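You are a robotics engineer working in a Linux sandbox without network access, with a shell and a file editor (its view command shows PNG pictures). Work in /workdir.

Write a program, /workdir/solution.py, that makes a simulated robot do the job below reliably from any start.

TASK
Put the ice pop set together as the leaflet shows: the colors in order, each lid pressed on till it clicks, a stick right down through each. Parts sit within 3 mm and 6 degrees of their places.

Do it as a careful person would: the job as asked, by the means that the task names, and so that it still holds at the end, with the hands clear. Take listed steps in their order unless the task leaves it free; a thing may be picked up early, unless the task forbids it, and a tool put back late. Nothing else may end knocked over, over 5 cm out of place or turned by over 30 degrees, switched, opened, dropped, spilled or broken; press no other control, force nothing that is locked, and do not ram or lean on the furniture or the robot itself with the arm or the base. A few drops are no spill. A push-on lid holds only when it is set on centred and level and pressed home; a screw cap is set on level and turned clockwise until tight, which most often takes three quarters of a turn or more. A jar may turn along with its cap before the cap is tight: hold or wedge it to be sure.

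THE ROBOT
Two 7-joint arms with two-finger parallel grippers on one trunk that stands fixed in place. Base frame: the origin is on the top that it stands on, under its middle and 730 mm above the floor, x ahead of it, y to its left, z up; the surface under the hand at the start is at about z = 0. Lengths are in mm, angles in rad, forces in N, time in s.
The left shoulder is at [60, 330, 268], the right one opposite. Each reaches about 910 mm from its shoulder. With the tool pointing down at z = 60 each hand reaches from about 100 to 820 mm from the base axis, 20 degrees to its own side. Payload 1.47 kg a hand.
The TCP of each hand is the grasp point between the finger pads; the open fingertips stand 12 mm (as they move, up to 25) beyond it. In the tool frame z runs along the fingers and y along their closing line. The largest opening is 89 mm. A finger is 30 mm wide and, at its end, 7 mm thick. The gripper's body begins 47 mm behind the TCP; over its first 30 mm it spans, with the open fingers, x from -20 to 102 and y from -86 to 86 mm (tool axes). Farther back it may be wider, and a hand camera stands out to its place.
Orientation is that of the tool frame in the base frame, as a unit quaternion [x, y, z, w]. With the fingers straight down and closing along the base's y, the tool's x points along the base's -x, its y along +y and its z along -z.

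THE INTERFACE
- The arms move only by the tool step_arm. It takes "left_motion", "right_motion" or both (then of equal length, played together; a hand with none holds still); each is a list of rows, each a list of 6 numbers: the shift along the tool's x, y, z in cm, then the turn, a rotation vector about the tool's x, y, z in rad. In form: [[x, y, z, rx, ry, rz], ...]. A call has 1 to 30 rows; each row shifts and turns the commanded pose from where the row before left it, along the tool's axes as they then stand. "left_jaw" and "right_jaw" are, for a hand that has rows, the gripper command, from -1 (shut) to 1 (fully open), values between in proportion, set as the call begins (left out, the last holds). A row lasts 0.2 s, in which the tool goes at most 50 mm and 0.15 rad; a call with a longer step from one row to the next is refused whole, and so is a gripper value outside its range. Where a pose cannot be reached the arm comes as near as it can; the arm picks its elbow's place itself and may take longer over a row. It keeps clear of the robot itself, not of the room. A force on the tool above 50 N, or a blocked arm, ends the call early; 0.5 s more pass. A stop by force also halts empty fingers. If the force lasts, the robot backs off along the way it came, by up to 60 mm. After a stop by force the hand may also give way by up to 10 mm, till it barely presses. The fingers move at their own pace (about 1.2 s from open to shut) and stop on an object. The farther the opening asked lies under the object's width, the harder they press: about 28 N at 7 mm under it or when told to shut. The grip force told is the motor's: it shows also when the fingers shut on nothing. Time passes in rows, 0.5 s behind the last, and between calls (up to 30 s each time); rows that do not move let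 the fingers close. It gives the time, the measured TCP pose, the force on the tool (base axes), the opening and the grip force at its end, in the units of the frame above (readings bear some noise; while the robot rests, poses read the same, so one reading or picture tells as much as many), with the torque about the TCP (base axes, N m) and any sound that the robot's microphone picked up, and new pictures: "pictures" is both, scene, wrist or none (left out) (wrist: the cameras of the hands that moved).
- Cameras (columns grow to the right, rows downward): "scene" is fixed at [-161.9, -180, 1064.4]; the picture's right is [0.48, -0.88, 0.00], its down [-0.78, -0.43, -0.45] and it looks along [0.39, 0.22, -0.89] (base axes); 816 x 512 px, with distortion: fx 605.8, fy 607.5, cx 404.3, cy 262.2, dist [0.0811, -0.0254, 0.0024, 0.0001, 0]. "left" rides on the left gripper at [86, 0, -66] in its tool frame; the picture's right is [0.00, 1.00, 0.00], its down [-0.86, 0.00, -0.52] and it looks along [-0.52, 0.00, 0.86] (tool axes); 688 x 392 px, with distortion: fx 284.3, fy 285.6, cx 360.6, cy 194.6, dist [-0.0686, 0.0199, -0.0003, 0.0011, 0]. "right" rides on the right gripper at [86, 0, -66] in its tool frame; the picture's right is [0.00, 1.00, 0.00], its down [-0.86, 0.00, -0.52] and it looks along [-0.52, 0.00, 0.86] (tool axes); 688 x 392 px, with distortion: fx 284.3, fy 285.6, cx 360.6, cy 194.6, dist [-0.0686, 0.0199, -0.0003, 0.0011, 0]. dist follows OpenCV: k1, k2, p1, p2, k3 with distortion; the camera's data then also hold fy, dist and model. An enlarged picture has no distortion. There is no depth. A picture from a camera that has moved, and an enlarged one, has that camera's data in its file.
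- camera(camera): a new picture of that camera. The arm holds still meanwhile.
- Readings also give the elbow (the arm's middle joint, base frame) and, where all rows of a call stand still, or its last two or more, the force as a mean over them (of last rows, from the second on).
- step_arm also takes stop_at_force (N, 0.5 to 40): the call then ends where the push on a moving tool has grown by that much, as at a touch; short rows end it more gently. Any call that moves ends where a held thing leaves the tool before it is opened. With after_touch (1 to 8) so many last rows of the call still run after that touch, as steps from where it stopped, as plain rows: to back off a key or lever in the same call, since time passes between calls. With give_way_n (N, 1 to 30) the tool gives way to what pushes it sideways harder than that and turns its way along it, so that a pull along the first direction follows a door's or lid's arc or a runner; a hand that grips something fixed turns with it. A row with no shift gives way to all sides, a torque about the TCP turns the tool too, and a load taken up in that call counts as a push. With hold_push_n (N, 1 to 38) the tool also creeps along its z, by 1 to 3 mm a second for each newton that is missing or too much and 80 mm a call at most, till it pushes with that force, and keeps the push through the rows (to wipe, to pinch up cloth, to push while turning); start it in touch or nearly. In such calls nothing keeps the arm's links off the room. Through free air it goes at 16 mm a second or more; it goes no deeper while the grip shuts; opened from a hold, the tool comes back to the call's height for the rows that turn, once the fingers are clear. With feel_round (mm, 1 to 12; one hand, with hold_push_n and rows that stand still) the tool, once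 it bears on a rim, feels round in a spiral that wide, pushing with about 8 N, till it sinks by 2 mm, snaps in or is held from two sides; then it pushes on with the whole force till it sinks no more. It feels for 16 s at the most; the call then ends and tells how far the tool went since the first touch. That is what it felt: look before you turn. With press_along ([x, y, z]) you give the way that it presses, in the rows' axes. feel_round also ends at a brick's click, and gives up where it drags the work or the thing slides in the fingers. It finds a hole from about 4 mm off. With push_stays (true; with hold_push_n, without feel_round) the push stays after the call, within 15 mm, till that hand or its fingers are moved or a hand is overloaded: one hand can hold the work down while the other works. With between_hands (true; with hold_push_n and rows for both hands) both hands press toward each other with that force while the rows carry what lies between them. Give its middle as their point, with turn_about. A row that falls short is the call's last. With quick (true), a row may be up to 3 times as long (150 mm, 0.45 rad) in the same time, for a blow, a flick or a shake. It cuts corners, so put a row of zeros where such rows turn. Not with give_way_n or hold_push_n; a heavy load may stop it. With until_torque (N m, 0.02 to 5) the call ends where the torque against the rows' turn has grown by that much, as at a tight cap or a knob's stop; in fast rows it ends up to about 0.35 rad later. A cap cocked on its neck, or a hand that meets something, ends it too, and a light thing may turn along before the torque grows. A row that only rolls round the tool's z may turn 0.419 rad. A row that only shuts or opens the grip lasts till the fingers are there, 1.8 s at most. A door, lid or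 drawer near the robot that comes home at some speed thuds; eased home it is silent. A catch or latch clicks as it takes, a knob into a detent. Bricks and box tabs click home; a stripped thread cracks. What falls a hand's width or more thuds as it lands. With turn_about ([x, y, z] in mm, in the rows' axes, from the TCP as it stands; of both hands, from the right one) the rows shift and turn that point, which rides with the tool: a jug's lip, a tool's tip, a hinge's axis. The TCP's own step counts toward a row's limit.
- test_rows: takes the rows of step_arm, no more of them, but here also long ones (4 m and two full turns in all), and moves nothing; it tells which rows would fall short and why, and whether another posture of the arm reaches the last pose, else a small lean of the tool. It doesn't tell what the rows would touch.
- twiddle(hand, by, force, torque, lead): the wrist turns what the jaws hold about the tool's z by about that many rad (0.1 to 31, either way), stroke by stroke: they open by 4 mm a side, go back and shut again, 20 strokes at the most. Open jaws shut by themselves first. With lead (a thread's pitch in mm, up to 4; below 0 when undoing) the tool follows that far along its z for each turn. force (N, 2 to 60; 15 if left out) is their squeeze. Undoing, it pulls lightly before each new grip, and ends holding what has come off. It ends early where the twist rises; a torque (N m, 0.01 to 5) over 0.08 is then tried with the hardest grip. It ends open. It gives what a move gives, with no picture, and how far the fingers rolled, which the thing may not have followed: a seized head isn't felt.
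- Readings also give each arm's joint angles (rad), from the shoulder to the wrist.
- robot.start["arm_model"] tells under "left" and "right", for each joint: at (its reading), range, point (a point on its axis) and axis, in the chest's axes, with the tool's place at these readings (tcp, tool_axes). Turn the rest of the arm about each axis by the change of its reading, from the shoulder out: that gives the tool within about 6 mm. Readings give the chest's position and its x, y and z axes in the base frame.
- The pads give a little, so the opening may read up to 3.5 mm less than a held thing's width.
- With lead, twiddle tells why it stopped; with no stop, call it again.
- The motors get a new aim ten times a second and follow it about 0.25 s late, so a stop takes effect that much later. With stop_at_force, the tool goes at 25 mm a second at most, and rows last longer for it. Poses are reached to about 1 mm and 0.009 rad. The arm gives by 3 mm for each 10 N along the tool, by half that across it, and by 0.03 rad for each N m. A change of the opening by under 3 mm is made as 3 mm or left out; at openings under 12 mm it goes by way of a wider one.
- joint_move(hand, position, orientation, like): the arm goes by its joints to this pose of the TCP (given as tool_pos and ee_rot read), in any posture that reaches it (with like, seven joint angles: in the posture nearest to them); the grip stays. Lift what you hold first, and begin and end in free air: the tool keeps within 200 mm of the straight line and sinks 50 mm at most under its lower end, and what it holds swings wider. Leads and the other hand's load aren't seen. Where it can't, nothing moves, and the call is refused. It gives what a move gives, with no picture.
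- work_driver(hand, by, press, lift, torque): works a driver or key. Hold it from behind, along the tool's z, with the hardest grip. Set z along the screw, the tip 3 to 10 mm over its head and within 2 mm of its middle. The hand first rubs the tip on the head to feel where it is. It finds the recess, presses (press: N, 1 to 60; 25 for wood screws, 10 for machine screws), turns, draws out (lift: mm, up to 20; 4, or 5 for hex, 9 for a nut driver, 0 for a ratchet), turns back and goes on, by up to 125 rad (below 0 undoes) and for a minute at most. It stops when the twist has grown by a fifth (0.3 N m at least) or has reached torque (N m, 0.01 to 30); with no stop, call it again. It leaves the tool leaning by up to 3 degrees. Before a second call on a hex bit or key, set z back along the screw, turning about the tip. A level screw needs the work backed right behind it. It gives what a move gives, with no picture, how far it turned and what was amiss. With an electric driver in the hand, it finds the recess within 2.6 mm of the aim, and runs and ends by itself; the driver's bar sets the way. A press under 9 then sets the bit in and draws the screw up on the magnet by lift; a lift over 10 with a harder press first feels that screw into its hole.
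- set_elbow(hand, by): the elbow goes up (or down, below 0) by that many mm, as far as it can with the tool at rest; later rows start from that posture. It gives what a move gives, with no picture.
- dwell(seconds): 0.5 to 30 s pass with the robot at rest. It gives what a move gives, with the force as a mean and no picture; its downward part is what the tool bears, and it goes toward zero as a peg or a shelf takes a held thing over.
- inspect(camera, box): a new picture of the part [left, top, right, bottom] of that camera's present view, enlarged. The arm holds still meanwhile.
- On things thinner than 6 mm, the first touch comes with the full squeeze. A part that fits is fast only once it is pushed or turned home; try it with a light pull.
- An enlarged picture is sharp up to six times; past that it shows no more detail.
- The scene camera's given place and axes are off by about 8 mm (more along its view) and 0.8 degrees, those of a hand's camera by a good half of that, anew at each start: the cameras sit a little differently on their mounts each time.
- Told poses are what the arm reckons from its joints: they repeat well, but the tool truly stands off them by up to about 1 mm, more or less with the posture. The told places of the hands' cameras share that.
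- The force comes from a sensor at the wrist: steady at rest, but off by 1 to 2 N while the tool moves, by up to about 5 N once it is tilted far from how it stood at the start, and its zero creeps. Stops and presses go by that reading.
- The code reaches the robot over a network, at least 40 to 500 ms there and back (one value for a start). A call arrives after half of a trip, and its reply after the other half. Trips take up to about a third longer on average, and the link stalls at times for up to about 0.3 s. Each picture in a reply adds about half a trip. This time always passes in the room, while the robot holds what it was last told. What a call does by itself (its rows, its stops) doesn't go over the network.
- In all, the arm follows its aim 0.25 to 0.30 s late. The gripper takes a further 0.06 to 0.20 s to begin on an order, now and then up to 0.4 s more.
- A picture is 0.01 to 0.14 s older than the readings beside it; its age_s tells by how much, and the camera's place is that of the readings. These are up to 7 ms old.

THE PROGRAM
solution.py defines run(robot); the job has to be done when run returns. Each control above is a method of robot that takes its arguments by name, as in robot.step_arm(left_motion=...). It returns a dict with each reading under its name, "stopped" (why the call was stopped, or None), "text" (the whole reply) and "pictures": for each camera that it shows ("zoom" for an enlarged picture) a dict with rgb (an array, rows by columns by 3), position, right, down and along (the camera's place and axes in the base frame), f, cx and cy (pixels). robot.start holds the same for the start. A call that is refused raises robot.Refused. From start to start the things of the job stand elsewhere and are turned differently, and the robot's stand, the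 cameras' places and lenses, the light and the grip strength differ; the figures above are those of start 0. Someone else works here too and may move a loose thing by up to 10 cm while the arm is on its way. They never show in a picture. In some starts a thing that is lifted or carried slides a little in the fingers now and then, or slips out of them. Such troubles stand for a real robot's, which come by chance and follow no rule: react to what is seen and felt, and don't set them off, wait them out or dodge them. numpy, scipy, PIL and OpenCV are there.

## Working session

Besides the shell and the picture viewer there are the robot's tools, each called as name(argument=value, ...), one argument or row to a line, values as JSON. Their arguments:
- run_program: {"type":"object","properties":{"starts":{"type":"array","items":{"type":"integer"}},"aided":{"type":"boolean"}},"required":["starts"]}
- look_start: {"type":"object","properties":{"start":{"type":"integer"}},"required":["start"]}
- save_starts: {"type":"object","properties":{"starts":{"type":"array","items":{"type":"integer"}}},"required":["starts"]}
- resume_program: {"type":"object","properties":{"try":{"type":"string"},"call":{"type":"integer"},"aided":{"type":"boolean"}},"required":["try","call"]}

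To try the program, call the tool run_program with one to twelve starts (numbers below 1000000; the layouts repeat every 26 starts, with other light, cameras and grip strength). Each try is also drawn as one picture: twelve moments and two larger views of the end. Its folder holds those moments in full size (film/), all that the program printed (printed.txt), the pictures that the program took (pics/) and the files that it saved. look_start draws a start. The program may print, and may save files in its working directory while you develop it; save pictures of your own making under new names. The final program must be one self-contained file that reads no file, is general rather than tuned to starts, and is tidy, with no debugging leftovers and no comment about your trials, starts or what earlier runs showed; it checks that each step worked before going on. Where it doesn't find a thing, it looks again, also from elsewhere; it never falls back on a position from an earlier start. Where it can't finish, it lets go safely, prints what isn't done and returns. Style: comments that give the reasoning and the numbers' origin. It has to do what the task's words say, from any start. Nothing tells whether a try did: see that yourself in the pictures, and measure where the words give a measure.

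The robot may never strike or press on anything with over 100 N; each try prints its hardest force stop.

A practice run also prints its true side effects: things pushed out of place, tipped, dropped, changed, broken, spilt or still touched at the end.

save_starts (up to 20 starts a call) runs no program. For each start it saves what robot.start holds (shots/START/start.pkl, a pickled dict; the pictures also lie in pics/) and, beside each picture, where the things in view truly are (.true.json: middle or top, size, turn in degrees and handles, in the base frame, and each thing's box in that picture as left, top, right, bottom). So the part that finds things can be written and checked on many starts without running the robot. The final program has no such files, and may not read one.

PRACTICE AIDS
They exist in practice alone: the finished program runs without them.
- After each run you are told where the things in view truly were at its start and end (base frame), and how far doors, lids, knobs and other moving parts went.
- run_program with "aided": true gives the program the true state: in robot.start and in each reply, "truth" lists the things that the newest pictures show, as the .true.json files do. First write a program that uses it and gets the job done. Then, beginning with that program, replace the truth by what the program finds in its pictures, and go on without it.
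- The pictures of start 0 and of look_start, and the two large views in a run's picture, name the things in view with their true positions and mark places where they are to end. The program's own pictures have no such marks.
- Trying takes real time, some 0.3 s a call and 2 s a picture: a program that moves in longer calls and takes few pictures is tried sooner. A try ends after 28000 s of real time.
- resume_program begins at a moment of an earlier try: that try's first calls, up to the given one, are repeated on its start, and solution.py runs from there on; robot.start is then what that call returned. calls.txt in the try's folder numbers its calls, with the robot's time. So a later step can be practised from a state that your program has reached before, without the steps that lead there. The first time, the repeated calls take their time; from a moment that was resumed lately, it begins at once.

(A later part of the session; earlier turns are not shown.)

```bash
cd /workdir && cat tmp/mock.py tmp/mk.py; cat tmp/lay.py; python tmp/lay.py | head -80
```

```text
# offline stand-in for the robot: kinematics, flat-shaded pictures, crude grasping
import json,glob,pickle,time,sys,os
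PAINT={'red':(170,25,20),'orange':(200,85,15),'yellow':(200,160,20),'green':(30,130,55),'purple':(95,40,140),'teal':(30,95,102),'brown':(60,32,20),'wood':(190,140,90),'white':(200,200,198)}
class Mock:
    class Refused(Exception): pass
    def __init__(s,layout,things,wall):
        d=pickle.load(open(f'/workdir/shots/{layout}/start.pkl','rb')); s.d=d; s.things=things; s.wall=wall
        s.k={h:Kinematics(d,h) for h in HANDS}; s.q={h:np.array(d[h+'_joint angles']) for h in HANDS}; s.gap={h:88.8 for h in HANDS}; s.held={h:None for h in HANDS}; s.t=0
        s.cam={h:{k:v for k,v in d['pictures'][h].items() if k!='rgb'} for h in HANDS}
        s.start=dict(d); s.start.update(s.read()); s.start['pictures']={h:s.pic(h) for h in HANDS}
    def pose(s,h): return s.k[h].forward(s.q[h])[0][0]
    def read(s,stopped=None,text=''):
        r={'time_s':s.t,'stopped':stopped,'text':text}
        for h in HANDS:
            p=s.pose(h)
            if s.held[h]: s.held[h].pose=p@s.held[h].grip
            r.update({h+'_tool_pos':np.round(p[:3,3],1).tolist(),h+'_ee_rot':Rotation.from_matrix(p[:3,:3]).as_quat().tolist(),h+'_joint angles':s.q[h].tolist(),h+'_finger_gap':s.gap[h],h+'_contact_force':[0,0,0],h+'_ft_torque':[0,0,0],h+'_grasp_force':0})
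        return r
    def pic(s,h,box=None):
        c=dict(s.cam[h]); p=s.pose(h)@TOOL_TO_CAMERA; c.update(position=p[:3,3],right=p[:3,0],down=p[:3,1],along=p[:3,2]); W,H=688,392
        if box:
            z=688/(box[2]-box[0]); c.pop('dist'); c.pop('fy'); c.update(f=c['f']*z,cx=(c['cx']-box[0])*z,cy=(c['cy']-box[1])*z); H=int((box[3]-box[1])*z)
        c['rgb']=np.full((H,W,3),100,np.uint8); v=View(c,np.eye(4),s.gap[h],np.full(3,100.)); im=c['rgb']
        g=np.mgrid[0:W:4,0:H:4].T; P=v.onto(g.reshape(-1,2),0).reshape(g.shape[:2]+(3,))
        im[cv2.resize((P@s.wall[0]-s.wall[1]).astype(np.float32),(W,H))>0]=(170,115,55)
        def key(t):
            if t.shape in(BOARD,TRAY,BLOCK): return -100
            return t.middle[2]+(0 if t.shape is not PLATE else -40)
        for t in sorted(s.things,key=key):
            if not v.window(t): continue
            m=v.draw(t.shape,t.pose)>0
            if t.shape is STICK and t.pose[2,3]<30 and t.pose[2,2]>.9: m=v.draw(Shape([lathe((3,25 if t.pose[2,3]<10 else 85),(3,135))]),t.pose)>0
            im[m]=PAINT[t.paint]
            for paint,loop in t.shape.marks:
                px=np.rint(np.clip(v.project(carry(t.pose,loop)),-3000,3000)*16).astype(np.int32)
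                if paint=='light': cv2.fillPoly(im,[px],tuple(int(x*.4) for x in PAINT[t.paint]),cv2.LINE_8,4)
                elif t.shape is TRAY: cv2.fillPoly(im,[px],PAINT['white'],cv2.LINE_8,4)
        im[v.draw(finger_shape(s.gap[h]),s.pose(h))>0]=20
        return c
    def camera(s,camera): return {'pictures':{camera:s.pic(camera)},'text':''}
    def inspect(s,camera,box): return {'pictures':{'zoom':s.pic(camera,box)},'text':''}
    def dwell(s,seconds): s.t+=seconds; return s.read()
    def joint_move(s,hand,position,orientation,like): s.q[hand]=np.array(like); s.t+=2; return s.read()
    def test_rows(s,**k): return {'text':''}
    def step_arm(s,**k):
        h='left' if 'left_motion' in k else 'right'; p=s.pose(h); stopped=None; text=''
        assert 1<=len(k[h+'_motion'])<=30
        if h+'_jaw' in k:
            g=(k[h+'_jaw']+1)*44.4
            if s.held[h] and g>s.gap[h]: s.held[h]=None
            if not s.held[h]:
                for t in s.things:
                    if g<s.gap[h] and t.shape not in(BOARD,TRAY,BLOCK) and Solids([t]).distance(carry(p,[(0,0,15)]))[0]<1:
                        w={MOLD:37,LID:16,STICK:6,PLATE:56}.get(t.shape) or (12 if abs(p[:3,1]@t.pose[:3,0])>.7 else 56)
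                        if g<w: s.held[h]=t; t.grip=inverse(p)@t.pose; g=w; break
                s.gap[h]=g
        for r in k[h+'_motion']:
            assert np.linalg.norm(r[:3])<=5 and np.linalg.norm(r[3:])<=.15
            p=p@screw(np.r_[np.array(r[:3])*10,np.degrees(r[3:])]); s.t+=.2
        t=s.held[h]
        if t and ('stop_at_force' in k or 'hold_push_n' in k):
            tray=[x for x in s.things if x.shape is TRAY][0]; l=(inverse(tray.pose)@p@t.grip)[:3,3]
            z={STAND:4,PLATE:72,MOLD:20,LID:90,STICK:23}[t.shape] if abs(l[0])<160 and abs(l[1])<20 else 0
            if l[2]<z or 'hold_push_n' in k:
                p=shifted(p,(z-l[2])*UP); stopped='touch' if 'stop_at_force' in k else None; text='sound: a click' if t.shape is LID else ''
        q,ok=s.k[h].solve(p)
        if not ok[0]: print('MOCK unreachable',h,p[:3,3].round(),q.round(2))
        if distance(p,s.pose(h))>1e-6 or angle_between(p,s.pose(h))>1e-6: s.q[h]=q[0]
        return s.read(stopped,text)
import sys,glob,os,pickle
main=sys.argv[1]; os.makedirs('/workdir/tmp/mock',exist_ok=True)
src=''.join(open(f).read() for f in sorted(glob.glob('/workdir/src/[a-z]_*.py')))+open('/workdir/'+main).read()+open('/workdir/tmp/mock.py').read()
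for L in map(int,sys.argv[2:]):
    os.makedirs(f'/workdir/tmp/mock/{L}',exist_ok=True); os.chdir(f'/workdir/tmp/mock/{L}'); open('s.py','w').write(src)
    exec(compile(src,'s.py','exec'))
    lay=pickle.load(open('/workdir/tmp/layouts.pkl','rb'))[L]
    S={'leaflet':(BOARD,'white'),'tray':(TRAY,'teal'),'stick block':(BLOCK,'brown'),'rack plate':(PLATE,'white'),'stand':(STAND,'white'),'stick':(STICK,'wood')}
    th=[Thing(n,*(S.get(n) or (MOLD if 'mold' in n else LID,n.split()[0])),p) for n,p in lay['things']]
    t=time.time(); m=Mock(L,th,lay['walls'][0]); print('== layout',L,flush=True)
    run(m); print('   sim %.0f s, cpu %.0f s'%(m.t,time.time()-t),flush=True)
import json, glob, numpy as np, pickle
L={}
for s in range(26):
    T={}
    for c in ['scene','left','right']:
        for t in json.load(open(f'shots/{s}/pics/000_{c}.true.json'))['things']:
            T[(t['name'],tuple(t['centre']))]=t
    L[s]=list(T.values())
    out=[]
    for (n,c),t in sorted(T.items()):
        nn=n.replace(' pop mold','M').replace(' mold lid','L').replace('wooden ','').replace('drip ','').replace('end ','').replace('rack ','')
        out.append(f"{nn}({c[0]:.0f},{c[1]:.0f}"+(f",{t['yaw']:.0f}" if nn in('tray','stand','plate') else '')+")")
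    print(s,' '.join(out))
pickle.dump(L,open('tmp/lay.pkl','wb'))
print({(t['name'],tuple(t['size'])) for s in L for t in L[s]})
print({k for s in L for t in L[s] for k in t})
0 tray(260,24,-84) stand(331,374,134) stand(364,298,67) greenM(230,307) orangeM(113,-6) purpleM(79,75) plate(405,1,-95) redL(262,-292) redM(450,248) stick(396,-209) stick(404,-245) stick(412,-280) stick(420,-315) stick(428,-350) yellowL(75,-197) yellowM(72,193)
1 tray(286,97,-95) stand(210,334,157) stand(250,435,-83) greenM(165,139) orangeM(157,443) purpleL(347,-412) purpleM(289,350) plate(416,67,-91) redL(260,-182) redM(489,193) stick(379,-314) stick(380,-278) stick(380,-242) stick(381,-206) stick(381,-170) yellowM(475,338)
2 tray(310,-40,-90) stand(426,184,6) stand(479,110,-156) greenM(487,393) orangeL(199,-449) orangeM(207,42) purpleM(359,352) plate(421,-98,-87) redL(209,-187) redM(219,128) stick(383,-435) stick(383,-399) stick(384,-363) stick(384,-327) stick(384,-291) yellowM(241,204)
3 tray(307,-136,-46) stand(309,113,-120) greenM(64,-181) orangeL(398,-526) orangeM(181,-179) purpleM(143,63) plate(359,-41,-44) redL(406,-328) redM(107,199) stick(541,-204) stick(572,-222) stick(604,-240) stick(635,-258) stick(666,-276) yellowL(459,-389) yellowM(222,150)
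4 tray(307,155,-97) stand(285,488,-124) stand(383,409,-165) greenM(265,552) orangeM(183,21) purpleM(457,548) plate(419,161,90) redL(382,-107) redM(174,251) stick(464,-170) stick(487,-142) stick(510,-114) stick(533,-86) stick(556,-58) yellowL(236,-138) yellowM(145,537)
5 tray(304,-42,-92) stand(317,330,-154) stand(341,195,-10) greenM(95,216) orangeL(232,-483) orangeM(179,-108) purpleM(163,33) plate(445,-35,87) redL(320,-318) redM(226,176) stick(412,-377) stick(414,-341) stick(415,-305) stick(417,-270) stick(418,-234) yellowM(92,74)
6 tray(244,-138,-50) stand(-118,86,8) stand(54,-137,163) greenM(128,-240) orangeL(317,-541) orangeM(223,-337) purpleM(92,196) plate(358,-60,-34) redL(469,-372) redM(212,104) stick(506,-227) stick(538,-245) stick(570,-262) stick(601,-279) stick(633,-296) yellowM(89,74)
7 tray(309,-21,-89) stand(268,192,-111) stand(544,290,-174) greenM(413,136) orangeL(185,-521) orangeM(185,39) purpleM(191,225) plate(431,-92,-80) redL(294,-285) redM(354,229) stick(388,-444) stick(399,-410) stick(410,-376) stick(420,-341) stick(431,-307) yellowL(218,-351)
8 tray(318,-136,-90) stand(172,142,-57) stand(204,-154,1) greenM(507,213) orangeL(146,-450) orangeM(432,216) purpleM(131,43) plate(421,-168,-89) redL(336,-353) redM(339,191) stick(445,-507) stick(460,-474) stick(475,-441) stick(490,-409) stick(505,-376) yellowM(96,198)
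9 tray(310,60,-90) stand(135,241,-82) stand(322,286,121) greenM(427,327) orangeL(199,-201) orangeM(346,535) purpleM(513,346) plate(466,76,-83) redL(308,-193) redM(216,483) stick(409,-302) stick(426,-270) stick(442,-238) stick(459,-206) stick(475,-174) yellowM(231,347)
10 tray(356,-145,-91) stand(120,97,-126) stand(467,-72,34) greenM(492,238) orangeL(181,-540) orangeM(451,98) purpleM(328,185) plate(112,-112,-93) redL(294,-384) redM(463,17) stick(417,-399) stick(422,-434) stick(428,-470) stick(433,-506) stick(439,-541) yellowL(309,-452)
11 tray(238,-47,99) stand(72,244,60) stand(407,264,-60) greenM(178,354) orangeL(329,-503) orangeM(310,325) purpleM(333,189) plate(453,35,90) redL(427,-243) redM(248,224) stick(405,-449) stick(410,-413) stick(414,-377) stick(419,-342) stick(423,-306) yellowM(86,92)
12 tray(358,-146,-49) stand(158,12,33) stand(522,-48,-154) greenM(108,127) orangeL(483,-589) orangeM(280,-306) purpleM(22,-129) plate(473,-100,-42) redL(521,-334) redM(139,-216) stick(666,-200) stick(697,-219) stick(728,-237) stick(759,-255) stick(790,-274) yellowM(210,145)
13 tray(200,-12,-67) stand(289,358,-101) stand(373,216,168) greenM(155,398) orangeL(300,-529) purpleM(246,197) plate(393,-39,-80) redL(328,-257) redM(454,282) stick(413,-238) stick(417,-274) stick(421,-310) stick(425,-345) stick(429,-381) yellowL(218,-320) yellowM(319,443)
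14 tray(303,174,97) stand(97,444,177) stand(316,400,-141) greenM(395,586) orangeL(115,-131) orangeM(97,563) purpleM(433,508) plate(445,130,-96) redL(342,-118) redM(240,544) stick(426,-213) stick(432,-177) stick(437,-142) stick(443,-106) stick(449,-71) yellowM(511,418)
15 tray(293,56,-84) stand(165,3,-164) stand(500,355,26) greenM(296,271) orangeM(91,456) purpleM(385,469) plate(434,108,86) redL(305,-221) redM(161,226) stick(426,-244) stick(436,-210) stick(446,-175) stick(456,-141) stick(466,-106) yellowL(329,-314) yellowM(369,339)
16 tray(297,119,-101) stand(346,355,-44) stand(553,415,-17) greenL(129,44) greenM(494,142) orangeM(169,242) purpleM(433,417) plate(420,160,-90) redL(281,-98) redM(244,465) stick(379,-239) stick(380,-203) stick(380,-167) stick(380,-131) stick(381,-95) yellowM(176,585)
17 tray(303,-24,-86) stand(472,229,-130) greenL(180,-224) orangeM(186,-18) purpleL(171,-358) purpleM(165,179) plate(464,-19,-85) redL(303,-309) redM(344,420) stick(438,-351) stick(451,-318) stick(465,-285) stick(478,-251) stick(492,-218) yellowL(200,-287) yellowM(269,192)
18 tray(382,-154,-46) stand(45,-151,-47) greenM(299,180) orangeL(547,-561) orangeM(198,-150) purpleM(113,-195) plate(460,-84,-43) redL(561,-343) redM(197,62) stick(616,-258) stick(639,-286) stick(661,-314) stick(684,-343) stick(706,-371) yellowL(414,-505) yellowM(137,174)
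19 tray(313,-119,-92) stand(449,87,45) stand(502,-147,-7) greenM(148,-102) orangeL(208,-561) orangeM(432,248) purpleM(150,211) plate(434,-123,-87) redL(410,-404) redM(224,125) stick(509,-329) stick(510,-365) stick(512,-401) stick(513,-437) stick(514,-473) yellowM(301,348)
20 tray(284,-53,-101) stand(135,466,-152) stand(177,-92,-2) greenM(97,122) orangeL(114,-470) orangeM(92,213) purpleM(590,250) plate(412,-54,90) redL(244,-277) redM(454,213) stick(436,-331) stick(436,-295) stick(436,-259) stick(437,-403) stick(437,-367) yellowL(309,-358)
21 tray(288,-162,-95) stand(90,224,99) stand(347,244,96) greenM(360,181) orangeL(181,-663) orangeM(261,152) purpleM(494,138) plate(420,-74,-82) redL(309,-451) redM(56,-117) stick(403,-375) stick(410,-410) stick(418,-445) stick(425,-480) stick(433,-515) yellowL(223,-482)
22 tray(191,148,98) stand(173,387,-83) stand(255,446,-171) greenM(439,471) orangeM(388,624) purpleM(325,311) plate(403,172,-89) redL(286,-89) redM(263,531) stick(443,-189) stick(444,-153) stick(444,-117) stick(444,-81) stick(444,-45) yellowL(272,-201) yellowM(70,535)
23 tray(321,-33,-91) stand(187,10,-152) stand(437,209,164) greenM(168,377) orangeL(216,-495) orangeM(171,90) purpleM(320,205) plate(445,-40,-92) redL(326,-241) redM(451,423) stick(410,-265) stick(418,-300) stick(427,-335) stick(436,-370) stick(445,-405) yellowM(184,162)
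24 tray(313,80,-93) stand(388,295,27) stand(402,-69,172) greenM(250,550) orangeL(280,-362) orangeM(192,71) purpleM(464,326) plate(473,-29,-89) redL(285,-209) redM(138,148) stick(389,-166) stick(390,-202) stick(391,-238) stick(392,-274) stick(393,-310) yellowM(229,359)
25 tray(327,73,82) stand(199,-18,79) stand(351,289,69) greenM(448,175) orangeM(229,-151) purpleM(447,383) plate(451,-67,-87) redL(325,-260) redM(243,467) stick(401,-400) stick(402,-364) stick(402,-328) stick(402,-292) stick(403,-256) yellowL(290,-352) yellowM(200,178)
{('purple pop mold', (43.0, 43.0, 80.0)), ('green pop mold', (43.0, 43.0, 80.0)), ('orange mold lid', (44.0, 44.0, 24.0)), ('yellow pop mold', (43.0, 43.0, 80.0)), ('yellow mold lid', (44.0, 44.0, 24.0)), ('wooden stick', (6.0, 6.0, 135.0)), ('rack plate', (300.0, 56.0, 10.0)), ('orange pop mold', (43.0, 43.0, 80.0)), ('red mold lid', (44.0, 44.0, 24.0)), ('green mold lid', (44.0, 44.0, 24.0)), ('purple mold lid', (44.0, 44.0, 24.0)), ('red pop mold', (43.0, 43.0, 80.0)), ('end stand', (20.0, 56.0, 82.0)), ('drip tray', (320.0, 100.0, 18.0))}
{'tilt', 'foot_top_z', 'name', 'yaw', 'size', 'box', 'centre'}
```

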